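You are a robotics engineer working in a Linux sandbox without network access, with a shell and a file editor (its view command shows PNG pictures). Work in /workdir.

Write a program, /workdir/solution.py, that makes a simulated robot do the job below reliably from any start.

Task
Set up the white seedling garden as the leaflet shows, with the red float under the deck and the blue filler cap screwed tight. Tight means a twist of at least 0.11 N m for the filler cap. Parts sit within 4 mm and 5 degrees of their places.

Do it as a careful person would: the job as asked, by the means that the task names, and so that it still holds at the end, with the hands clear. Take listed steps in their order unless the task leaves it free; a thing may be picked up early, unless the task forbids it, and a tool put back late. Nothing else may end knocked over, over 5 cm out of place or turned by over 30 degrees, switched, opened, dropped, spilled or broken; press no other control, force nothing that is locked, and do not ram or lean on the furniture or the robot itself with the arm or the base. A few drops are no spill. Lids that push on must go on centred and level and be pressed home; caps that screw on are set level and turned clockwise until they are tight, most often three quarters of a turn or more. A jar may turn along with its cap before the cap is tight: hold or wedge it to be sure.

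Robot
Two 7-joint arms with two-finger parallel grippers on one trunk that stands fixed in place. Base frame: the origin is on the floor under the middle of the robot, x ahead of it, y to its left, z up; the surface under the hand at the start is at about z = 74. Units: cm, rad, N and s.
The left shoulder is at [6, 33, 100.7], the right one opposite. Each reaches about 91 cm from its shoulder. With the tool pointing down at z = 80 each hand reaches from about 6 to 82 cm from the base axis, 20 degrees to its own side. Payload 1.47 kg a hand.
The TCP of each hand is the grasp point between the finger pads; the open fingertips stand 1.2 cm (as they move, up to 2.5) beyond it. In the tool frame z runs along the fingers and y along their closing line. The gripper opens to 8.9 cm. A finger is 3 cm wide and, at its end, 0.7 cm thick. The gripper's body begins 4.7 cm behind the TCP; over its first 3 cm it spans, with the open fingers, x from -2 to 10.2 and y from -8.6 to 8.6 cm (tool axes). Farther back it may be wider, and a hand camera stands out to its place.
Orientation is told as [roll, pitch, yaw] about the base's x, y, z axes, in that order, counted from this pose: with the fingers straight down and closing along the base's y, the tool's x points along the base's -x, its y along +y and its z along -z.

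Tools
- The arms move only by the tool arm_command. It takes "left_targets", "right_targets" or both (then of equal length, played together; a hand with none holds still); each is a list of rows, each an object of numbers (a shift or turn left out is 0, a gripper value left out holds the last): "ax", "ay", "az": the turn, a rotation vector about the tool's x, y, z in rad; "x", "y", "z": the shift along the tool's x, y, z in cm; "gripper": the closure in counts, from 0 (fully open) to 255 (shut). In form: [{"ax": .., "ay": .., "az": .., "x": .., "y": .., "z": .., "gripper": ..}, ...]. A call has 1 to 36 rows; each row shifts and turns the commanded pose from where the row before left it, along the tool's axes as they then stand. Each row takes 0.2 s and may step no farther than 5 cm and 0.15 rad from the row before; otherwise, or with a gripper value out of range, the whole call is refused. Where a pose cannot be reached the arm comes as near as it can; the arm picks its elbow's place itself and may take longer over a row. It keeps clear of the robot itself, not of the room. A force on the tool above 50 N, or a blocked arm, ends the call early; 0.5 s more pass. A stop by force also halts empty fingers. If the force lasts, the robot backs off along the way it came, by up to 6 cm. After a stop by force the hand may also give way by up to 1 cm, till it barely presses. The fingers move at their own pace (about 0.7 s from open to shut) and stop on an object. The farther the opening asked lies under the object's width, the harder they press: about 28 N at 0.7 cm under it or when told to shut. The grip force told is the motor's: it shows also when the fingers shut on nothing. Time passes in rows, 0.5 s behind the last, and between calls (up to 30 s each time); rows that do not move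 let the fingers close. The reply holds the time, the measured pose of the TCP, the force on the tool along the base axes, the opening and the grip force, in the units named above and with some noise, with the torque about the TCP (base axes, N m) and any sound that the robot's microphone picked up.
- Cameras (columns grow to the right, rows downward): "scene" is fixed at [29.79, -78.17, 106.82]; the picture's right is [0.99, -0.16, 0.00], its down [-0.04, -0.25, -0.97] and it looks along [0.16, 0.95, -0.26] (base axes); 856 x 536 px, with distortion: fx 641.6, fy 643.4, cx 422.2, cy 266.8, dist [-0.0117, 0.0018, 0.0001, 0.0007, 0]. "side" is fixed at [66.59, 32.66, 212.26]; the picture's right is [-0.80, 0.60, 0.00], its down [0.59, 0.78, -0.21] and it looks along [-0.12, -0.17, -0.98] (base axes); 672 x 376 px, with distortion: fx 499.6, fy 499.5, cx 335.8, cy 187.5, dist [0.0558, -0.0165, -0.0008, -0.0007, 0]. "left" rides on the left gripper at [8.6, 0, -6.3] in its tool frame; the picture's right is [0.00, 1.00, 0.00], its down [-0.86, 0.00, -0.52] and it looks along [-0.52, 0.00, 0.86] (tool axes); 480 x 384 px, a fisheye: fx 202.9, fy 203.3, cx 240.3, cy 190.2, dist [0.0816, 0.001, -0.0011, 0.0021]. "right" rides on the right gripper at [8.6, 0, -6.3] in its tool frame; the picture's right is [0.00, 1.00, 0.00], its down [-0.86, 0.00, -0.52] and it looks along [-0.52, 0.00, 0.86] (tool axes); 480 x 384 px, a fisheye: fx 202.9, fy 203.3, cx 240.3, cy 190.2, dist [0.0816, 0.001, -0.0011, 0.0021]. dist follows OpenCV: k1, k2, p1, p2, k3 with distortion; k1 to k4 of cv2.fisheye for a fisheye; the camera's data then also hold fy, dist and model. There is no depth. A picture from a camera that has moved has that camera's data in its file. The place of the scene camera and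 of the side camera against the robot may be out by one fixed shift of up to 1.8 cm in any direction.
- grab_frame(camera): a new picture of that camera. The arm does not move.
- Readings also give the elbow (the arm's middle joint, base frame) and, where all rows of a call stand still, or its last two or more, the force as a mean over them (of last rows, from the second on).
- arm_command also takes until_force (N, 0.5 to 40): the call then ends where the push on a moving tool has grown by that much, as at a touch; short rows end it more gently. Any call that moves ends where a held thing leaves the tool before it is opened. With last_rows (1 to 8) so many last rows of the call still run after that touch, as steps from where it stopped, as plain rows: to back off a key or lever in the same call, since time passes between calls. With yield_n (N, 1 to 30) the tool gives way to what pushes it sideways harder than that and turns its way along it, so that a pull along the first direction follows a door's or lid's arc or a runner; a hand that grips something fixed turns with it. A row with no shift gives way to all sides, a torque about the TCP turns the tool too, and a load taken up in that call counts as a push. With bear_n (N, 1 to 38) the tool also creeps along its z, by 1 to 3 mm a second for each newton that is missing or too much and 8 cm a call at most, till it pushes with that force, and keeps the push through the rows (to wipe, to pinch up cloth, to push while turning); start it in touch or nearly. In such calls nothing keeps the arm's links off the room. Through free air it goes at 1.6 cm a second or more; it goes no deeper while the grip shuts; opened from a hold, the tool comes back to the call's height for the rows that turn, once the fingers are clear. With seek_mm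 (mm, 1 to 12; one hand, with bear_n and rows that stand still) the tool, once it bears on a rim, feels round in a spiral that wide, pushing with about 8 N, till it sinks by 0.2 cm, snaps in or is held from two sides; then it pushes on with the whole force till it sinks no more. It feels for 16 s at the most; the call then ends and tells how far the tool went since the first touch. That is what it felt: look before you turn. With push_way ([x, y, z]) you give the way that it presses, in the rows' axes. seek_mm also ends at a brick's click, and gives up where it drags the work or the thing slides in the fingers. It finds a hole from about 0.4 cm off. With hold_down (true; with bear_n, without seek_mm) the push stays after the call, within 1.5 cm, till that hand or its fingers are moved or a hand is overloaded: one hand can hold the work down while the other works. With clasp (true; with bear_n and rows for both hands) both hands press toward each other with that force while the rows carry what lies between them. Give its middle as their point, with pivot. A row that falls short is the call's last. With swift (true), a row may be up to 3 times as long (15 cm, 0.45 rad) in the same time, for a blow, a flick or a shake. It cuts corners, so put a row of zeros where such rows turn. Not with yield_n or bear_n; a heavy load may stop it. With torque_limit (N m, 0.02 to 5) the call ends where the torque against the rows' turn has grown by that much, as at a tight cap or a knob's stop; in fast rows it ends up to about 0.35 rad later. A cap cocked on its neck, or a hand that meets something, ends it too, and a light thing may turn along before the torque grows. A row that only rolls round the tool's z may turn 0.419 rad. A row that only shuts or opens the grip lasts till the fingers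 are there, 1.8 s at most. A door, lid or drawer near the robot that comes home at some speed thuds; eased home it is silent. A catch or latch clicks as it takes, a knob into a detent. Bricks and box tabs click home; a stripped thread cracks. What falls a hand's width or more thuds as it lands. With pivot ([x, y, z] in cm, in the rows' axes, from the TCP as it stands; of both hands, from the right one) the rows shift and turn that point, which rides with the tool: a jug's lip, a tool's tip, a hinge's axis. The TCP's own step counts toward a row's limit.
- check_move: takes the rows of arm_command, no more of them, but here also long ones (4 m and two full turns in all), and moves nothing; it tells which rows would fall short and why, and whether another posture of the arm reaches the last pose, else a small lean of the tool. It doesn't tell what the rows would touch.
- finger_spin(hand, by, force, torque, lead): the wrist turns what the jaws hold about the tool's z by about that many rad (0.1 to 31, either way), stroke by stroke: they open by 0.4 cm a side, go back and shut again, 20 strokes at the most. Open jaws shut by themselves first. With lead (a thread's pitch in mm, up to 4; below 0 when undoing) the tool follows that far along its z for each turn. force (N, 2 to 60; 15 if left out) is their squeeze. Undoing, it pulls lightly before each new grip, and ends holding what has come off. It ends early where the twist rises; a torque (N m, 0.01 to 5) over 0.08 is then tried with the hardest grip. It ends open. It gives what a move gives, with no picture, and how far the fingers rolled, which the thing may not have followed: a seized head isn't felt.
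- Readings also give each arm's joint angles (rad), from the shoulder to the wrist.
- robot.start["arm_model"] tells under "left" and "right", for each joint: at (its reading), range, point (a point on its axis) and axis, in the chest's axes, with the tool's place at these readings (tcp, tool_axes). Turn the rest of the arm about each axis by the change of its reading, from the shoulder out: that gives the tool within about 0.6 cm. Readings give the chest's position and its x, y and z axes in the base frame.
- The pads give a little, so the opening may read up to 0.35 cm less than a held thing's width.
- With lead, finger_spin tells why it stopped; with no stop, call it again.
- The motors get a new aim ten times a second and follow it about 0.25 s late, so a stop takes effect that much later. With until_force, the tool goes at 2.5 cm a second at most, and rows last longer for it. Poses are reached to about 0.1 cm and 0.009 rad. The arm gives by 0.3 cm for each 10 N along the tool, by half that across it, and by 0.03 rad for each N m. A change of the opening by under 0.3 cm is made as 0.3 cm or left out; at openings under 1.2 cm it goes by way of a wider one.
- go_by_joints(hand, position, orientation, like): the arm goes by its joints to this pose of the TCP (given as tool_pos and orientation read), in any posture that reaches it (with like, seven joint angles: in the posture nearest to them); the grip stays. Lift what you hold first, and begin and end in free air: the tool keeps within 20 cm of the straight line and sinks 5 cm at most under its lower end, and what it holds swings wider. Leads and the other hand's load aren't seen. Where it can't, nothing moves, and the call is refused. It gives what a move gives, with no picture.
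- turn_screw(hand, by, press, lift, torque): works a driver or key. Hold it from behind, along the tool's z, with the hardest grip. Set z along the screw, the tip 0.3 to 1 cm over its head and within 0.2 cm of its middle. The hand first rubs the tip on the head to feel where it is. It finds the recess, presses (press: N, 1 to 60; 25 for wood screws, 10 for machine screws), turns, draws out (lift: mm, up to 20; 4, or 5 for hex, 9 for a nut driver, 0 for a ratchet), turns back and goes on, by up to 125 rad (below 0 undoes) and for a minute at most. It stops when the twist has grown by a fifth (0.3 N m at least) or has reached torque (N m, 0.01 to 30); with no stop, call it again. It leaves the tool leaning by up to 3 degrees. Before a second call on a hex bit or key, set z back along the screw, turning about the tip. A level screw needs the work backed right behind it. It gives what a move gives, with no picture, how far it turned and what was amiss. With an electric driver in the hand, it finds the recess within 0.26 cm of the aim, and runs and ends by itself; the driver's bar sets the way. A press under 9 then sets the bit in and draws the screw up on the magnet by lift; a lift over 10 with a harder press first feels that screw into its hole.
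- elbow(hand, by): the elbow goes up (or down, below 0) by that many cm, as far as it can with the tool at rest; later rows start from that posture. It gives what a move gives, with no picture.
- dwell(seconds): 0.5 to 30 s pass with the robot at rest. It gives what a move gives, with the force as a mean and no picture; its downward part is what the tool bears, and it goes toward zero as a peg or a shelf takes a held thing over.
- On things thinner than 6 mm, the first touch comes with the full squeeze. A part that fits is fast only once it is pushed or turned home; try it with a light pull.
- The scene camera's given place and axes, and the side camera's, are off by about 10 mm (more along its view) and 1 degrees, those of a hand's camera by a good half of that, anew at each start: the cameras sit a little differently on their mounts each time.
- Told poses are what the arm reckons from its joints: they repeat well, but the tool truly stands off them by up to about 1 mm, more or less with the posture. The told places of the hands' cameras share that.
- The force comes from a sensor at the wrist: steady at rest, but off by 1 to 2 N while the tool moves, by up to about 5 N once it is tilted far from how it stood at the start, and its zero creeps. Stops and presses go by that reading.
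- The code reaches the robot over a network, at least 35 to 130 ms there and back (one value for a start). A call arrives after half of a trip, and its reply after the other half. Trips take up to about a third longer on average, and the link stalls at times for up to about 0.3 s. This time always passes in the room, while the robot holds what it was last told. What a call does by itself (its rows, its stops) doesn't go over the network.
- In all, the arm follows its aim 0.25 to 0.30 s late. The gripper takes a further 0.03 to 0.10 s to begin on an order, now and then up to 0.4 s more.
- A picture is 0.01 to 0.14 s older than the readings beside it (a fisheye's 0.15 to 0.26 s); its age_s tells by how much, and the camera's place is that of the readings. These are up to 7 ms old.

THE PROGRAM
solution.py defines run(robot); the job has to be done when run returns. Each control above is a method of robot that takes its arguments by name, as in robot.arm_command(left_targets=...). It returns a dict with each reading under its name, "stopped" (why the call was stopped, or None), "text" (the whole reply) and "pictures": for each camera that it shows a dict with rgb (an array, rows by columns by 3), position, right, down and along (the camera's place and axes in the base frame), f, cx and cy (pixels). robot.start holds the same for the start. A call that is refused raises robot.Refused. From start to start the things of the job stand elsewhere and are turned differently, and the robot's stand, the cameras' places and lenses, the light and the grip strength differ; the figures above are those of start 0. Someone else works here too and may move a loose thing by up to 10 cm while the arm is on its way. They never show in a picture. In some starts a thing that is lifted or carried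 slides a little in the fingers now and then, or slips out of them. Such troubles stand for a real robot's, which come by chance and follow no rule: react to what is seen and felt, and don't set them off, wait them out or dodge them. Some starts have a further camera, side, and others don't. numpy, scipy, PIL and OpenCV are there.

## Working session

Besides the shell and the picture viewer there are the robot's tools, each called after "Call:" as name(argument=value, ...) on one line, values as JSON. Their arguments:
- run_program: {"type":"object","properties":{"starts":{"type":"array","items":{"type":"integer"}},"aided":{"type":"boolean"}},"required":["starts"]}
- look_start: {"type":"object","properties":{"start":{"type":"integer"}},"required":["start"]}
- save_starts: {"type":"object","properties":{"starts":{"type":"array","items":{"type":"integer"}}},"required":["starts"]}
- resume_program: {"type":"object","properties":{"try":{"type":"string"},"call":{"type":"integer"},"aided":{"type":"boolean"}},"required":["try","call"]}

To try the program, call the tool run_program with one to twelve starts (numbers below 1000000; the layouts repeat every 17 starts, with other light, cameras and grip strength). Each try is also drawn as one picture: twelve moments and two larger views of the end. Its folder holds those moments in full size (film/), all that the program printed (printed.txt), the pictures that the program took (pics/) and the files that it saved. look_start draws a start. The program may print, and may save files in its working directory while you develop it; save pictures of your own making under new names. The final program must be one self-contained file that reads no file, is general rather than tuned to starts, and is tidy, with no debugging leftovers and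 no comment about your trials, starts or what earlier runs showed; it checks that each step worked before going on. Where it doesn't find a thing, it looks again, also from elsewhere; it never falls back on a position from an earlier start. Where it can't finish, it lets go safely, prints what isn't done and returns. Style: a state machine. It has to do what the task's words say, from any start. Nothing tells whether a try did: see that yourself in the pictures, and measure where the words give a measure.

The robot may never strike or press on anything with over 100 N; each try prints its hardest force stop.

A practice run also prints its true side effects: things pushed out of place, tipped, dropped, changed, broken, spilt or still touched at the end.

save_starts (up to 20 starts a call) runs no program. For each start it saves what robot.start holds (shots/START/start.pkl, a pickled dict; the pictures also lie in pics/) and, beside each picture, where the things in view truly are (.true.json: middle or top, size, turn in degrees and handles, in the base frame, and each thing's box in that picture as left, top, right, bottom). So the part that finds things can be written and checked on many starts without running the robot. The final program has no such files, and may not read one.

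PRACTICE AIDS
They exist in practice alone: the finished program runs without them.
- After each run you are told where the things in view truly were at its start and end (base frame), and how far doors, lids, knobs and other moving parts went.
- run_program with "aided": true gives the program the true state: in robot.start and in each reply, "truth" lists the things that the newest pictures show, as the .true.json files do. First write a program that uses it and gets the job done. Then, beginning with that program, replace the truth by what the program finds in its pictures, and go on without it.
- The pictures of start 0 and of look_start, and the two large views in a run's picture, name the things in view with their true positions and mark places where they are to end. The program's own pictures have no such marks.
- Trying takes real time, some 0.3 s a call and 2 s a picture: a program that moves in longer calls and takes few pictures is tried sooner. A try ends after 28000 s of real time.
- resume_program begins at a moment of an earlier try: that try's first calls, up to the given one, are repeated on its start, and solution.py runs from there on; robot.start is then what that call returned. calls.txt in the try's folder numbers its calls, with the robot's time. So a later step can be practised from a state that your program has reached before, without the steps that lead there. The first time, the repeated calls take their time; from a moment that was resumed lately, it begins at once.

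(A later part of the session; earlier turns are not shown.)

```bash
cd /workdir && cat src/a_*.py src/b_*.py src/c_*.py src/d_*.py
```

```text
"""Assemble the seedling garden as its leaflet shows.

A state machine takes the leaflet's steps in order: float, deck, filler cap, net cups, plugs,
domes, markers, posts, lamp bar. Parts are found and measured by fitting their shapes to the
hand cameras' pictures, and each step is checked before the next begins. Units: cm, rad, N.
"""
from collections import namedtuple
from contextlib import suppress
from copy import copy
from itertools import chain, product

import cv2
import numpy as np
from scipy import ndimage
from scipy.sparse.csgraph import dijkstra
from scipy.spatial.transform import Rotation

TABLE = 74.0
AHEAD, LEFT, UP = np.eye(3)
TOOL_DOWN = np.diag([-1.0, 1.0, -1.0])
HANDS = ("left", "right")


class Setback(Exception):
    """A step went wrong in a way that another attempt may mend."""


class Unreachable(Setback):
    """An arm has no clear posture or way for a move; it hasn't moved."""


# ---------------------------------------------------------------- poses (4 x 4 matrices)

def turn(vector):
    """The rotation matrix of a rotation vector."""
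    return cv2.Rodrigues(np.asarray(vector, float))[0]


def turn_of(matrix):
    """The rotation vector of a rotation matrix or pose."""
    return Rotation.from_matrix(matrix[:3, :3]).as_rotvec()


def pose(position=(0, 0, 0), rotation=None):
    out = np.eye(4)
    out[:3, 3] = position
    if rotation is not None:
        out[:3, :3] = rotation
    return out


def upright(x, y, z, yaw=0.0):
    return pose((x, y, z), turn((0, 0, yaw)))


def spins(count):
    """So many even turns about z."""
    return [upright(0, 0, 0, 2 * np.pi * k / count) for k in range(count)]


def nudge(six):
    """The pose of three shifts and a rotation vector."""
    return pose(six[:3], turn(six[3:]))


def inverse(frame):
    return pose(-frame[:3, :3].T @ frame[:3, 3], frame[:3, :3].T)


def carry(frame, points):
    """Points of a frame, or of each of a stack of frames, in the axes that it is given in."""
    shift = frame[:3, 3] if frame.ndim == 2 else frame[..., None, :3, 3]
    return np.asarray(points, float) @ frame[..., :3, :3].swapaxes(-1, -2) + shift


def raised(frame, height):
    return pose((0, 0, height)) @ frame


def yaw_of(frame):
    return float(np.arctan2(-frame[0, 1], frame[1, 1]))


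def lean_of(frame):
    return float(np.arccos(np.clip(frame[2, 2], -1, 1)))


def wrap(angle, period=2 * np.pi):
    return (angle + period / 2) % period - period / 2


def norm(vectors):
    return np.linalg.norm(vectors, axis=-1)


def unit(vectors):
    return vectors / (norm(vectors)[..., None] + 1e-12)


# ---------------------------------------------------------------- shapes as sampled edges

def circle(radius, x=0.0, y=0.0, count=40):
    angle = np.arange(count) * 2 * np.pi / count
    return np.c_[x + radius * np.cos(angle), y + radius * np.sin(angle)]


def oblong(length, width, x=0.0, y=0.0, corner=0.0):
    """A rectangle's outline, anticlockwise, with rounded corners."""
    points = []
    for k, (sx, sy) in enumerate(((1, 1), (-1, 1), (-1, -1), (1, -1))):
        steps = np.linspace(0.02, 0.98, 3 + int(4 * corner)) if corner else np.array([0.5])
        angle = (k + steps) * np.pi / 2
        points.append(np.c_[x + sx * (length / 2 - corner) + corner * np.cos(angle),
                            y + sy * (width / 2 - corner) + corner * np.sin(angle)])
    return np.vstack(points)


class Edges:
    """Points on a shape's edges, each with its tangent and the normals of its two faces.

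    An edge counts where it is on the shape's outline; a painted one wherever its first face
    shows. colour names what is expected on the inner side of the edge; None allows anything.
    """

    def __init__(self, colour, starts, ends, first, second, painted=False, spacing=0.4):
        counts = np.maximum(1, np.round(norm(ends - starts) / spacing).astype(int))
        index = np.repeat(np.arange(len(starts)), counts)
        share = np.concatenate([(np.arange(n) + 0.5) / n for n in counts])[:, None]
        self.colour, self.painted = colour, painted
        self.points = starts[index] + share * (ends - starts)[index]
        self.tangents = unit(ends - starts)[index]
        self.first, self.second = first[index], second[index]

    def seen_from(self, eye):
        """The visible points, their tangents and the ways that lead out of the colour."""
        one = np.sum(self.first * (eye - self.points), axis=1) > 0
        two = np.sum(self.second * (eye - self.points), axis=1) > 0
        keep = one if self.painted else one != two
        outward = self.second if self.painted else self.first + self.second
        return self.points[keep], self.tangents[keep], outward[keep]


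def loft(colour, rings, hole=False, spacing=0.4):
    """The edges of a solid, or of a hole, through outlines at rising heights."""
    grid = np.array([np.c_[outline, np.full(len(outline), z)] for outline, z in rings])
    ahead = np.roll(grid, -1, axis=1)
    sides = unit(np.cross(ahead[:-1] - grid[:-1], grid[1:] - grid[:-1])) * (-1 if hole else 1)
    lid = np.broadcast_to(UP, grid[:1].shape)
    faces = np.concatenate([-lid, sides, lid])
    groups = [(grid, ahead, faces[:-1], faces[1:])]
    if not hole:
        groups.append((grid[:-1], grid[1:], np.roll(sides, 1, axis=1), sides))
    columns = [np.vstack([group[k].reshape(-1, 3) for group in groups]) for k in range(4)]
    return Edges(colour, *columns, spacing=spacing)


def prism(colour, outline, low, high, **options):
    return loft(colour, [(outline, low), (outline, high)], **options)


def lathe(colour, profile, x=0.0, y=0.0, **options):
    return loft(colour, [(circle(radius, x, y), z) for radius, z in profile], **options)


def painted(colour, outline, z, turned=(0, 0, 0)):
    """An outline that has the colour inside, on a face that looks up until it is turned."""
    starts = np.c_[outline, np.full(len(outline), z)] @ turn(turned).T
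    ends, face = np.roll(starts, -1, axis=0), turn(turned) @ UP
    return Edges(colour, starts, ends, np.broadcast_to(face, starts.shape),
                 unit(np.cross(ends - starts, face)), painted=True, spacing=0.25)


# ---------------------------------------------------------------- shapes as solids

Solid = namedtuple("Solid", "frame half radius colour")


def block(length, width, low, high, x=0.0, y=0.0, colour=None):
    """A box. One with a colour serves to spot its thing; if it has no height, for that alone."""
    half = np.array([length, width, high - low]) / 2
    return Solid(pose((x, y, (low + high) / 2)), half, norm(half), colour)


def peg(radius, low, high, x=0.0, y=0.0, colour=None):
    return block(2 * radius, 2 * radius, low, high, x, y, colour)._replace(radius=radius)


def placed(frame, solids):
    return [solid._replace(frame=frame @ solid.frame) for solid in solids]


def beads(solids):
    """Spheres (x, y, z, radius) that roughly fill the solids."""
    rows = []
    for frame, half, _, _ in (solid for solid in solids if solid.half[2]):
        size = np.clip(half.min(), 0.8, 2.6)
        counts = np.ceil(half / size / 1.3).astype(int)
        axes = [np.linspace(-1, 1, n) * (h - size) * (n > 1) for h, n in zip(half, counts)]
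        centres = np.stack(np.meshgrid(*axes), axis=-1).reshape(-1, 3)
        rows.append(np.c_[carry(frame, centres), np.full(len(centres), size)])
    return np.vstack(rows)


class Bodies:
    """Solids, each a box cut to a cylinder about its own z, stacked for many queries at once."""

    def __init__(self, solids):
        solids = [solid for solid in solids if solid.half[2]] or solids
        self.inward = np.array([inverse(solid.frame)[:3] for solid in solids], np.float32)
        self.halves = np.array([solid.half for solid in solids], np.float32).T[..., None]
        self.radii = np.array([solid.radius for solid in solids], np.float32)[:, None]

    def local(self, points):
        """The points' x, y and z in every solid's own frame."""
        flat = np.reshape(points, (-1, 3)).astype(np.float32)
        return (self.inward[..., :3] @ flat.T + self.inward[..., 3:]).swapaxes(0, 1)

    def distance(self, points):
        """How far each point lies outside the nearest solid; below zero inside one."""
        local = self.local(points)
        x, y, z = np.abs(local) - self.halves
        side = np.hypot(np.maximum(x, 0), np.maximum(y, 0)) + np.minimum(np.maximum(x, y), 0)
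        side = np.maximum(side, np.hypot(local[0], local[1]) - self.radii)
        gap = np.hypot(np.maximum(side, 0), np.maximum(z, 0)) + np.minimum(np.maximum(side, z), 0)
        return gap.min(axis=0).reshape(np.shape(points)[:-1])

    def hide(self, eye, points, slack=0.1):
        """Which points lie inside a solid, or behind one as the eye sees it."""
        start = self.local(eye)
        ray = self.local(points) - start + 1e-6
        one, two = (slack - self.halves - start) / ray, (self.halves - slack - start) / ray
        a = ray[0] ** 2 + ray[1] ** 2
        b = start[0] * ray[0] + start[1] * ray[1]
        c = start[0] ** 2 + start[1] ** 2 - (self.radii - slack) ** 2
        root = np.sqrt(np.maximum(b * b - a * c, 0))
        enter = np.maximum(np.minimum(one, two).max(axis=0), (-b - root) / a)
        leave = np.minimum(np.maximum(one, two).min(axis=0), (-b + root) / a)
        return ((enter < leave) & (enter > 0) & (enter < 1)).any(axis=0)


# ---------------------------------------------------------------- the parts

# Colours as log(red / green), log(green / blue) and 0.3 log(brightness), less the table's.
COLOURS = {
    "white": (-0.23, -0.28, 0.1), "slate": (-0.37, -0.25, -0.14), "black": (-0.17, -0.24, -0.45),
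    "brown": (0.13, 0.15, -0.42), "clear": (-0.17, -0.2, 0.07), "red": (1.0, -0.12, -0.17),
    "blue": (-0.7, -0.84, -0.05), "green": (-0.57, 0.38, -0.12), "purple": (0.1, -0.75, -0.15),
    "yellow": (0.0, 1.15, -0.08), "steel": (-0.2, -0.22, 0.0)}

# The fingertips reach down to point and close along a line over width, starting from opening.
# A grip with a cost is a second choice.
Grip = namedtuple("Grip", "point closing width opening cost", defaults=(0,))
# A kind looks the same in so many places in one turn about its z; ROUND stands for any turn.
# It can rest on a floor when turned about its y by any of its leans. Once it has toppled, it is
# taken by a pinch about a point. It counts as seen where the least share of its edges is found.
Kind = namedtuple("Kind", "name solids edges places grips leans pinches least tell",
                  defaults=(1, (), (0,), (), 0.4, None))
# A tell bears out a part whose edges could be mistaken. Of its points that face a camera, a
# share above low must have tints that pass the test, and a share above high leaves no doubt.
Tell = namedtuple("Tell", "points normals test low high")
ROUND, LYING, INVERTED = 24, np.pi / 2, np.pi

HOLE_XS, HOLE_Y, RAIL_Y = (-6.8, 0.0, 6.8), 1.2, -3.8
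STEM_X, NECK_X, SOCKET_X = -12.2, 12.2, 16.3
PLATE, RAIL_TOP, NECK_TOP = 0.4, 1.9, 2.2
FOOT, FLOOR, LEDGE, RIM, SOCKET_TOP = 0.2, 0.55, 6.0, 7.07, 6.57

TANK = Kind(
    "tank",
    [block(30, 11, RIM, RIM, colour="white"), block(30, 11, 0, FLOOR),
     peg(1.6, FLOOR, 2.0, STEM_X, HOLE_Y)]
    + [block(29.6, 0.7, 0, RIM, y=y) for y in (-5.15, 5.15)]
    + [block(0.7, 10.6, 0, RIM, x) for x in (-14.65, 14.65)]
    + [peg(1.37, 0, SOCKET_TOP, x) for x in (-SOCKET_X, SOCKET_X)]
    + [peg(1.37, SOCKET_TOP, SOCKET_TOP, x, colour="white") for x in (-SOCKET_X, SOCKET_X)]
    + [block(30, 0.5, RIM, RIM, y=y, colour="white") for y in (-5.3, 5.3)],
    [prism("white", oblong(30, 11, corner=0.4), FOOT, RIM),
     prism("slate", circle(1.6, STEM_X, HOLE_Y, 24), 0.5, 2.0, spacing=0.2)]
    + [prism("white", circle(1.37, x, 0, 24), FOOT, SOCKET_TOP) for x in (-SOCKET_X, SOCKET_X)])

DECK = Kind(
    "deck",
    [block(29.3, 10.3, 0, PLATE, colour="slate"), block(18.6, 1.25, PLATE, RAIL_TOP, y=RAIL_Y),
     peg(1.45, PLATE, NECK_TOP, NECK_X, HOLE_Y)],
    [prism("slate", oblong(29.3, 10.3), 0, PLATE),
     prism("slate", circle(0.7, STEM_X, HOLE_Y, 16), 0, PLATE, hole=True),
     painted("black", circle(1.05, NECK_X, HOLE_Y, 24), NECK_TOP)]
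    + [prism("slate", circle(2.15, x, HOLE_Y), 0, PLATE, hole=True) for x in HOLE_XS]
    + [painted("black", oblong(2.55, 0.6, x, RAIL_Y), RAIL_TOP) for x in HOLE_XS],
    grips=[Grip((x, RAIL_Y, 1.2), closing, 1.25, 3.0, 0.1 * abs(x)) for x in (0, -3.4, 3.4)
           for closing in (LEFT, -LEFT)])

FLOAT = Kind(
    "float", [peg(1.2, 0, 1.75, colour="red"), peg(0.3, 1.75, 8.1, colour="red")],
    [lathe("red", [(1.2, 0), (1.2, 1.75)]), lathe("red", [(0.3, 1.75), (0.3, 8.1)], spacing=0.25)],
    ROUND, [Grip((0, 0, 5.9), LEFT, 0.6, 2.6)], (0, LYING, 1.71),
    [Grip((0, 0, 6.0), LEFT, 0.6, 2.6), Grip((0, 0, 0.9), LEFT, 2.4, 4.0, 2)])

CAP = Kind(
    "cap", [peg(1.76, 0, 1.77, colour="blue")],
    [lathe("blue", [(1.76, 0), (1.76, 1.77)]), painted(None, circle(1.5), 0, (0, INVERTED, 0))],
    ROUND, [Grip((0, 0, 0.7), LEFT, 3.5, 5.2)], (0, LYING, INVERTED),
    [Grip((0, 0, 1.6), LEFT, 3.5, 5.2), Grip((0, 0, 0.9), UP, 1.77, 3.4, 4)])

CUP = Kind(
    "net cup",
    [peg(1.6, 0, 3.75, colour="black"), peg(1.9, 2.4, 3.75), peg(2.55, 3.75, 4.1, colour="black"),
     peg(2.15, 4.1, 5.0)],
    [lathe("black", [(1.45, 0), (2.08, 3.8)]), lathe("black", [(2.53, 3.8), (2.53, 4.18)]),
     lathe("black", [(2.22, 4.18), (2.09, 4.98)])],
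    ROUND, [Grip((0, 0, 3.1), LEFT, 5.0, 6.6), Grip((0, 0, 4.3), LEFT, 4.35, 5.9, 8)],
    (0, 1.31, INVERTED), [Grip((0, 0, 3.9), LEFT, 5.0, 6.6), Grip((0, 0, 2.5), UP, 5.0, 6.6, 4)])

PLUG = Kind(
    "plug", [peg(1.33, 0, 3.5, colour="brown"), peg(1.58, 3.5, 5.2, colour="brown"),
             peg(1.0, 5.8, 6.6, colour="green")],
    [lathe("brown", [(1.24, 0), (1.41, 2.5), (1.67, 5.17)])],
    ROUND, [Grip((0, 0, 4.2), LEFT, 3.3, 4.9)], (0, 1.49, INVERTED),
    [Grip((0, 0, 4.8), LEFT, 3.3, 4.9), Grip((0, 0, 1.5), LEFT, 2.9, 4.5, 2)],
    tell=Tell(np.c_[circle(0.6, count=12), np.full(12, 6.2)], 0.8 * UP,
              lambda tints: tints[:, 1] - tints[:, 0] > 0.25, 0.1, 0.35))

# All shows through a dome, but nothing looks dark.
SHELL = lathe("clear", [(2.53, 0), (2.5, 3.7), (2.25, 4.1), (1.7, 4.5), (0.8, 4.6)])
DOME = Kind(
    "dome", [peg(2.5, 0, 4.5, colour="clear")],
    [SHELL, prism("clear", circle(2.4), 0, 0.05, hole=True)],
    ROUND, [Grip((0, 0, 1.8), LEFT, 5.0, 6.6)], (0, LYING, INVERTED),
    [Grip((0, 0, 2.6), LEFT, 5.0, 6.6), Grip((0, 0, 2.3), UP, 4.6, 6.2, 4)],
    tell=Tell(SHELL.points, unit(SHELL.first + SHELL.second) * (SHELL.points[:, 2:] > 0.3),
              lambda tints: tints[:, 2] > -0.33, 0.8, 0.97))

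MARKER_WIDTHS = ((1.5, 0), (2.1, 0.14), (2.4, 0.5), (2.4, 4.1), (2.1, 4.46), (1.5, 4.6))
MARKERS = [Kind(
    colour + " marker", [block(0.3, 2.4, 0, 4.6, colour=colour)],
    [loft(colour, [(oblong(0.27, width), z) for width, z in MARKER_WIDTHS], spacing=0.2)]
    + [painted(None, oblong(0.5, 1.8, -3.33 * side), 0.135, (0, side * LYING, 0)) for side in (1, -1)],
    2, [Grip((0, 0, 2.6), LEFT, 2.4, 3.8)], (LYING,),
    [Grip((0, 0, 3.4), LEFT, 2.4, 3.8), Grip((0, 0, 2.3), UP, 4.6, 6.0, 4), Grip((0, 0, 2.8), AHEAD, 0.3, 2.0, 4)])
    for colour in ("green", "purple", "yellow")]

POST = Kind(
    "post", [peg(0.7, 0, 17, colour="steel")], [lathe(None, [(0.68, 0), (0.68, 17)])],
    ROUND, [Grip((0, 0, 13.5), LEFT, 1.4, 3.2)], (LYING,),
    [Grip((0, 0, z), LEFT, 1.4, 3.2, 0.2 * abs(z - 13)) for z in (13, 15.5, 9, 4)], 0.5)

BAR = Kind(
    "lamp bar",
    [block(36.4, 4.2, 2.2, 2.2, colour="white"), block(33, 4.2, 1.7, 2.75)]
    + [peg(1.85, 0, 2.75, x) for x in (-SOCKET_X, SOCKET_X)],
    [prism("white", oblong(36.4, 4.2, corner=1.9), 1.7, 2.75)]
    + [prism("slate", circle(1.8, x, 0, 24), 0, 1.7) for x in (-SOCKET_X, SOCKET_X)],
    2, [Grip((x, 0, 1.5), LEFT, 4.2, 5.2, 0.1 * abs(x)) for x in (0, -3.4, 3.4)], least=0.28)

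# The rack's y runs from its markers to its posts.
RACK_MARKERS, RACK_POSTS = (0.0, 5.0, -5.0), ((-2.62, 11.7), (2.62, 11.7))
RACK = Kind(
    "rack",
    [block(9.9, 18, 0, 1.1, y=2.55), block(9.9, 3.9, 0, 3.8, y=11.7)]
    + [block(4.7, 1.25, 1.1, 2.4, y=y) for y in RACK_MARKERS],
    [painted(None, oblong(9.9, 18, y=2.55), 1.1), painted(None, oblong(9.9, 3.9, y=11.7), 3.8)]
    + [painted(None, oblong(4.7, 1.25, y=y), 2.4) for y in RACK_MARKERS]
    + [painted("brown", circle(0.72, x, y, 16), 3.8) for x, y in RACK_POSTS])

# A leaflet leans back, toward its stand's y.
STAND = Kind("leaflet", [block(40, 13, 0, 4, y=10)] + [
    block(length, 6, 0, 0, length / 2 - 21.15, 3.2, "white") for length in (6, 30)], [])
SHEET = Kind("sheet", [block(42.3, 0.6, 0, 30.2, y=0.3)],
             [prism("white", oblong(42.3, 0.6, y=0.3), 0, 30.2, spacing=0.8)])
SHEET_ON_STAND = pose(rotation=turn((-0.49, 0, 0)))


def resting(kind, lean, floor):
    """The pose in which a thing of the kind lies on a floor at the given lean."""
    rotation = turn((0, lean, 0))
    heights = [edges.points @ rotation[2] for edges in kind.edges] if lean else [[0]]
    return pose((0, 0, floor - min(map(min, heights))), rotation)


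class Thing:
    """Something in the room. It rides on its base, a thing or a hand, if it has one."""

    def __init__(self, kind, frame=np.eye(4), base=None):
        self.kind, self.name = kind, kind.name
        self.base, self.riders, self.local = None, [], frame
        self.mount(base, frame)

    @property
    def frame(self):
        return self.base.frame @ self.local if self.base else self.local

    @frame.setter
    def frame(self, frame):
        self.local = inverse(self.base.frame) @ frame if self.base else frame

    @property
    def middle(self):
        points = beads(self.kind.solids)[:, :3]
        return carry(self.frame, (points.min(axis=0) + points.max(axis=0)) / 2)

    @property
    def outline(self):
        return carry(self.frame, np.vstack([edges.points for edges in self.kind.edges]))

    @property
    def floor(self):
        return self.outline[:, 2].min()

    @property
    def lies_flat(self):
        """Whether it is so low that the fingertips can take it only with their very ends."""
        return self.middle[2] - self.floor < 0.3

    def mount(self, base, local=None):
        """Let it ride on another base, or on none, where it is or at the given place on it."""
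        frame = self.frame
        if self.base:
            self.base.riders.remove(self)
        if base:
            base.riders.append(self)
        self.base = base
        self.frame = frame
        if local is not None:
            self.local = local

    def root(self):
        return self.base.root() if isinstance(self.base, Thing) else self

    def group(self):
        """The thing and all that rides on it."""
        return [self] + [thing for rider in self.riders for thing in rider.group()]

    def solids(self, origin=np.eye(4)):
        """The solids of its group, as seen from the given frame."""
        return [solid for thing in self.group()
                for solid in placed(inverse(origin) @ thing.frame, thing.kind.solids)]


def loaded_rack():
    rack = Thing(RACK)
    for kind, y in zip(MARKERS, RACK_MARKERS):
        Thing(kind, upright(0, y, 1.2, np.pi / 2), rack)
    for x, y in RACK_POSTS:
        Thing(POST, pose((x, y, 1.0)), rack)
    return rack


def leaflet():
    return Thing(SHEET, SHEET_ON_STAND, Thing(STAND)).base
```

```bash
cd /workdir && cat src/f_*.py
```

```text
# ---------------------------------------------------------------- seeing

CELL = 0.5
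GRID = np.stack(np.meshgrid(np.arange(15, 105, CELL), np.arange(-75, 75, CELL), indexing="ij"), -1)
TABLE_TOP = np.dstack([GRID, np.full(GRID.shape[:2], TABLE)])
DRAWS = np.random.default_rng(0).uniform(-2, 2, (1500, 12))


class Match(namedtuple("Match", "frame hits count correction spread")):
    """A fitted pose, at which so many hits were found of a count of points that should show."""

    @property
    def share(self):
        return self.hits / (self.count + 3)

    @property
    def weight(self):
        """What speaks for the pose, less what speaks against it."""
        return self.hits - 0.4 * self.count


def tint(colours):
    red, green, blue = np.moveaxis(np.log(np.maximum(colours, 0) + 6), -1, 0)
    return np.stack([red - green, green - blue, 0.1 * (red + green + blue)], axis=-1)


class View:
    """A picture from a hand's fisheye camera."""

    def __init__(self, hand, picture):
        self.hand, self.tool = hand, hand.frame
        axes = np.transpose([picture["right"], picture["down"], picture["along"]])
        self.told = pose(picture["position"], turn(turn_of(axes)))
        self.focus = np.array([picture["f"], picture["fy"]])
        self.centre = np.array([picture["cx"], picture["cy"]])
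        self.lens = np.r_[picture["dist"][::-1], 1.0]
        self.colours = cv2.GaussianBlur(picture["rgb"].astype(np.float32), (0, 0), 0.6)
        self.free = np.zeros(self.colours.shape[:2], np.uint8)
        cv2.circle(self.free, self.centre.astype(int), 228, 1, -1)
        self.free[:6] = self.free[325:] = 0
        fingers = finger_beads(hand.opening)
        centres = carry(hand.frame, fingers[:, :3])
        sizes = self.focus[0] * (fingers[:, 3] + hand.doubt) / norm(centres - self.camera[:3, 3])
        for pixel, size in zip(self.project(centres), sizes):
            cv2.circle(self.free, pixel.astype(int), int(1.15 * size), 0, -1)

    @property
    def camera(self):
        return self.told @ self.hand.correction

    def carried(self):
        """The same picture as if it had been taken from where the hand is now."""
        view = copy(self)
        view.told = self.hand.frame @ inverse(self.tool) @ self.told
        return view

    def project(self, points, camera=None):
        camera = self.camera if camera is None else camera
        local = (points - camera[:3, 3]) @ camera[:3, :3]
        angle = np.arctan2(norm(local[..., :2]), local[..., 2])
        bent = angle * np.polyval(self.lens, angle ** 2)
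        return self.centre + self.focus * unit(local[..., :2]) * bent[..., None]

    def sample(self, pixels):
        return cv2.remap(self.colours, pixels.astype(np.float32), None, cv2.INTER_CUBIC)

    def shows(self, points, scenery):
        """Which points are in the picture and hidden neither by the hand nor by the scenery."""
        pixels = np.clip(self.project(points), 0, np.subtract(self.free.shape[::-1], 1)).astype(int)
        shown = self.free[pixels[..., 1], pixels[..., 0]] > 0
        if scenery and shown.any():
            shown[shown] = ~scenery.hide(self.camera[:3, 3], points[shown])
        return shown

    def tints(self, points, scenery=None):
        """The tints seen at a table of points, and which of the points show."""
        return tint(self.sample(self.project(points))) - self.hand.wood, self.shows(points, scenery)

    def plan(self, grid, z, scenery=None):
        return self.tints(np.dstack([grid, np.full(grid.shape[:2], z)]), scenery)

    def wood(self):
        """At which points of the table its wood shows."""
        tints, shown = self.tints(TABLE_TOP)
        return shown & (norm(tints[..., :2]) < 0.17) & (tints[..., 2] > -0.2)

    def edge_profiles(self, points, tangents, outward, looks, reach):
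        """Scan across expected edges, in half pixels: their normals, where edges are, how sure."""
        pixels = self.project(points)
        along = unit(self.project(points + 0.01 * tangents) - pixels)
        normals = along[:, ::-1] * (1, -1)
        leaving = np.sum(normals * (self.project(points + 0.01 * outward) - pixels), axis=1)
        normals *= np.where(leaving < 0, -1, 1)[:, None]
        steps = np.arange(-2 * reach - 4, 2 * reach + 5) / 2
        lines = pixels[:, None] + steps[:, None] * normals[:, None]
        profile = sum(self.sample(lines + k * along[:, None]) for k in (-1, 0, 1)) / 3
        contrast = norm(profile[:, 2:] - profile[:, :-2])
        before, peak, after = contrast[:, 2:-4], contrast[:, 3:-3], contrast[:, 4:-2]
        tints = tint(profile) - self.hand.wood
        unlike = norm(tints - looks[:, None, :3])
        step = looks[:, 3:4] * (unlike[:, 8:] - unlike[:, :-8])
        step += looks[:, 4:] * norm(tints[:, 8:] - tints[:, :-8])
        sure = np.clip(step / 0.08 - 0.3, 0, 1) * np.clip(peak / 4 - 0.3, 0, 1)
        sure *= ((peak >= before) & (peak > after)) * (0.6 + 0.4 * np.tanh(peak / 15))
        places = steps[4:-4] + 0.25 * (before - after) / np.minimum(before - 2 * peak + after, -1e-6)
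        return normals, places, sure


def edge_look(colour):
    """An edge's inner colour, how much a step to that colour counts and how much any step does."""
    if colour is None:
        return 0, 0, 0, 0, 0.7
    return *COLOURS[colour], 1, 2.0 * (colour == "clear")


def opaque(solids):
    return Bodies([solid for solid in solids if solid.colour != "clear"] + [block(1, 1, 0, 1)])


def visible_edges(thing, view, scenery, alone):
    """Points, tangents, outward ways and looks of the edges that a view should show."""
    rows = []
    for part in [thing] if alone else [thing] + thing.riders:
        frame = part.frame
        eye = carry(inverse(frame), view.camera[:3, 3])
        for edges in part.kind.edges:
            points, tangents, outward = edges.seen_from(eye)
            row = np.c_[carry(frame, points), tangents @ frame[:3, :3].T, outward @ frame[:3, :3].T,
                        np.tile(edge_look(edges.colour), (len(points), 1))]
            if part.kind.places == ROUND and not edges.painted:
                beyond = 2 * (points + 0.3 * unit(outward)) - eye
                row = row[~opaque(part.kind.solids).hide(eye, beyond)]
            rows.append(row)
    rows = np.vstack(rows)
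    return np.hsplit(rows[view.shows(rows[:, :3], scenery)], (3, 6, 9))


def scan(thing, views, others, pivot, spread, widest, alone):
    """Edge profiles in all views, with how each point would shift for each unknown.

    Edges close to the camera get a blur above one, as they magnify the shape's own errors.
    """
    scenery = opaque(others + thing.solids())
    found = []
    for view in views:
        points, *rest = visible_edges(thing, view, scenery, alone)
        if len(points) < 8:
            continue
        normals, places, sure = view.edge_profiles(points, *rest, widest)
        pixels, slopes = view.project(points), []
        for column in spread.T * 0.01:
            moved = carry(pivot @ nudge(column[:6]) @ inverse(pivot), points)
            shifted = view.project(moved, view.camera @ nudge(column[6:]))
            slopes.append(np.sum((shifted - pixels) * normals, axis=1) / 0.01)
        blur = np.maximum(1, 13 / norm(points - view.camera[:3, 3]))
        found.append((np.transpose(slopes), places, sure, blur[:, None]))
    return [np.vstack(column) for column in zip(*found)]


def vote(slopes, sure):
    """The values of the unknowns, out of many drawn, that bring most points near an edge."""
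    some = slice(None, None, 1 + len(slopes) // 400)
    slopes, best = slopes[some], np.zeros(slopes.shape[1])
    for scale, width in ((1.0, 3.0), (0.25, 1.5)):
        heat = ndimage.grey_dilation(sure[some], structure=-0.3 * (np.arange(-6, 7)[None] / width) ** 2)
        heat = np.pad(np.maximum(heat, 0), ((0, 0), (1, 1)))
        draws = np.vstack([best, best + scale * DRAWS[:, :len(best)]])
        index = np.clip(np.rint(2 * draws @ slopes.T) + heat.shape[1] // 2, 0, heat.shape[1] - 1)
        scores = heat[np.arange(len(slopes)), index.astype(int)].mean(axis=1)
        best = draws[np.argmax(scores - 0.004 * np.sum(draws ** 2, axis=1))]
    return best


def credit(thing, views, others):
    """How far the views bear a thing out by its kind's tell, from 0 to 1."""
    tell, passed = thing.kind.tell, [True] * 2
    for view in views:
        sights = unit(carry(inverse(thing.frame), view.camera[:3, 3]) - tell.points)
        tints, shown = view.tints(carry(thing.frame, tell.points)[None], opaque(others))
        passed.extend(tell.test(tints[0, shown[0] & (np.sum(sights * tell.normals, axis=1) > 0.35)]))
    return np.interp(np.mean(passed), (tell.low, tell.high), (0, 1))


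def fit(thing, views, others, spread, pivot=None, alone=False):
    """Fit the edges of a thing, and of its riders, to the views. Nothing is changed.

    spread tells how far the thing may be off: six amounts for shifts and turns in the pivot
    frame, or a matrix whose columns also hold six for the camera's mount. others are solids
    that may hide it.
    """
    if np.ndim(spread) == 1:
        spread = np.eye(12, 6)[:, np.flatnonzero(spread)] * np.extract(spread, spread)
    pivot = thing.frame if pivot is None else pivot
    frame, hand = thing.frame, views[0].hand
    correction, total = hand.correction, np.zeros(spread.shape[1])
    match = Match(frame, 0.0, 0, correction, spread)
    for round_ in range(3):
        scanned = scan(thing, views, others, pivot, spread, 4 if round_ else 24, alone)
        if not scanned:
            break
        slopes, places, sure, blur = scanned
        change = np.zeros_like(total) if round_ else vote(slopes, sure)
        slopes, places = slopes / blur, places / blur
        for width in (2.0, 1.5, 1.0, 0.8):
            misses = places - (slopes @ change)[:, None]
            nearest = np.argmax(sure * np.exp(-0.5 * (misses / (1.5 * width)) ** 2), axis=1)[:, None]
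            miss, trust = (np.take_along_axis(a, nearest, 1)[:, 0] for a in (misses, sure))
            weights = trust / (1 + (miss / width) ** 2) ** 2
            firmness = slopes.T @ (slopes * weights[:, None]) + np.eye(len(total))
            change += np.linalg.solve(firmness, slopes.T @ (weights * miss) - total - change)
        total += change
        shift = spread @ total
        thing.frame = pivot @ nudge(shift[:6]) @ inverse(pivot) @ frame
        hand.correction = correction @ nudge(shift[6:])
        hits = np.minimum(trust / 0.5, 1) * np.exp(-0.5 * miss ** 2)
        match = Match(thing.frame, hits.sum(), len(hits), hand.correction,
                      spread @ np.linalg.cholesky(np.linalg.inv(firmness)))
    if thing.kind.tell:
        match = match._replace(hits=match.hits * credit(thing, views, others))
    thing.frame, hand.correction = frame, correction
    return match


def likeness(views, grid, z, colour, scenery):
    """How much each point of a level grid looks like the colour, over all views that show it."""
    total, count = 0.0, 0.3
    for view in views:
        tints, shown = view.plan(grid, z, scenery)
        like = 1 - norm(tints - COLOURS[colour]) / norm(np.array(COLOURS[colour]))
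        total, count = total + shown * np.clip(like, 0, 0.7) / 0.7, count + shown
    return (total / count).astype(np.float32)


def spot(thing, views, others, rest, area, yaws=None):
    """Frames at which the colours in the views suggest the thing, resting in the given way."""
    (x0, x1), (y0, y1) = area
    rows, columns = (np.flatnonzero((axis >= low) & (axis <= high)) for axis, low, high
                     in ((GRID[:, 0, 0], x0, x1), (GRID[0, :, 1], y0, y1)))
    grid, scenery = GRID[np.ix_(rows, columns)], Bodies(others) if others else None
    marks = placed(rest, [solid for solid in thing.solids(thing.frame) if solid.colour])
    plans = [likeness(views, grid, mark.frame[2, 3], mark.colour, scenery) for mark in marks]
    size = int(max(norm(mark.frame[:2, 3]) + norm(mark.half) for mark in marks) / CELL) + 6
    window = np.stack(np.mgrid[-size:size + 1, -size:size + 1], axis=-1) * CELL
    if yaws is None:
        places = thing.kind.places if rest[2, 2] ** 2 > 0.9 else 1
        yaws = np.arange(0, 2 * np.pi / places, 0.3 if size < 16 or places == ROUND else 0.1)
    scores = np.zeros((len(yaws),) + grid.shape[:2], np.float32)
    for score, yaw in zip(scores, yaws):
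        for mark, plan in zip(placed(upright(0, 0, 0, yaw), marks), plans):
            gap = Bodies([mark]).distance(np.dstack([window, np.full(window.shape[:2], mark.frame[2, 3])]))
            inside, band = gap < 0.2, (gap > 0.5) & (gap < 2.0)
            kernel = (inside / inside.sum() - band / band.sum()) / len(marks)
            score += cv2.filter2D(plan, -1, kernel, borderType=cv2.BORDER_REFLECT)
    near = (np.count_nonzero(yaws < yaws[0] + 1.2), 7, 7)
    peaks = np.argwhere((scores == ndimage.maximum_filter(scores, near, mode="wrap")) & (scores > 0.08))
    peaks = peaks[np.argsort(-scores[tuple(peaks.T)])][:200]
    return [(upright(*grid[i, j], 0, yaws[k]) @ rest, scores[k, i, j]) for k, i, j in peaks]


class Hull:
    """The space about a point that all views show in a kind's colour."""

    def __init__(self, kind, views, others, centre):
        marks = [solid for solid in kind.solids if solid.colour]
        cube = np.array(list(product(np.linspace(-0.85, 0.85, 5), repeat=3)))
        self.points = np.vstack([
            carry(mark.frame, (cube * mark.half)[norm(cube[:, :2] * mark.half[:2]) < mark.radius][::2])
            for mark in marks if mark.colour == marks[0].colour])
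        self.size, self.vivid = norm(self.points.std(axis=0)), norm(COLOURS[marks[0].colour][:2]) > 0.6
        self.cell = (norm(np.ptp(self.points, axis=0)) + 8) / 40
        self.corner = np.r_[centre[:2] - 20 * self.cell, TABLE]
        grid, scenery = self.corner[:2] + self.cell * np.stack(np.mgrid[:41, :41], axis=-1), opaque(others)
        self.values = np.dstack([likeness(views, grid, z, marks[0].colour, scenery) ** 2
                                 for z in TABLE + np.arange(0, 16, self.cell)])

    def fill(self, frames):
        """How well things at the frames lie within it."""
        cells = (carry(frames, self.points) - self.corner) / self.cell
        return ndimage.map_coordinates(self.values, np.moveaxis(cells, -1, 0), order=1).mean(axis=-1)

    def admits(self, thing):
        """Whether a thing lies within it and, unless its colour is dull, accounts for most of it."""
        fill = self.fill(thing.frame)
        points = self.corner + self.cell * np.argwhere(self.values >= 0.7 * fill)
        surplus = np.mean(Bodies(thing.solids()).distance(points) > 1.2)
        return fill > 0.12 and (surplus < 0.38 or not self.vivid)

    def guesses(self, count):
        """Frames, turned in any way, that fill it best: the ends of many climbs by random steps."""
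        core = ndimage.gaussian_filter(self.values, self.size / 2 / self.cell)
        best = pose(self.corner + self.cell * np.array(np.unravel_index(core.argmax(), core.shape)))
        chance, middle = np.random.default_rng(0), pose(self.points.mean(axis=0))
        for shift, swing in ((0.3, 3), (0.3, 0.4), (0.2, 0.3), (0.1, 0.15), (0.05, 0.07), (0.02, 0.03)):
            draws = chance.normal(size=(40 * 80, 6)) * (np.arange(40 * 80) % 80 > 0)[:, None]
            steps = np.tile(np.eye(4), (len(draws), 1, 1))
            steps[:, :3, :3] = Rotation.from_rotvec(swing * draws[:, 3:]).as_matrix()
            steps[:, :3, 3] = shift * self.size * draws[:, :3]
            frames = best[..., None, :, :] @ steps.reshape(40, 80, 4, 4)
            best = frames[np.arange(40), self.fill(frames @ inverse(middle)).argmax(axis=1)]
        best = best @ inverse(middle)
        return best[np.argsort(-self.fill(best))[:count]]
```

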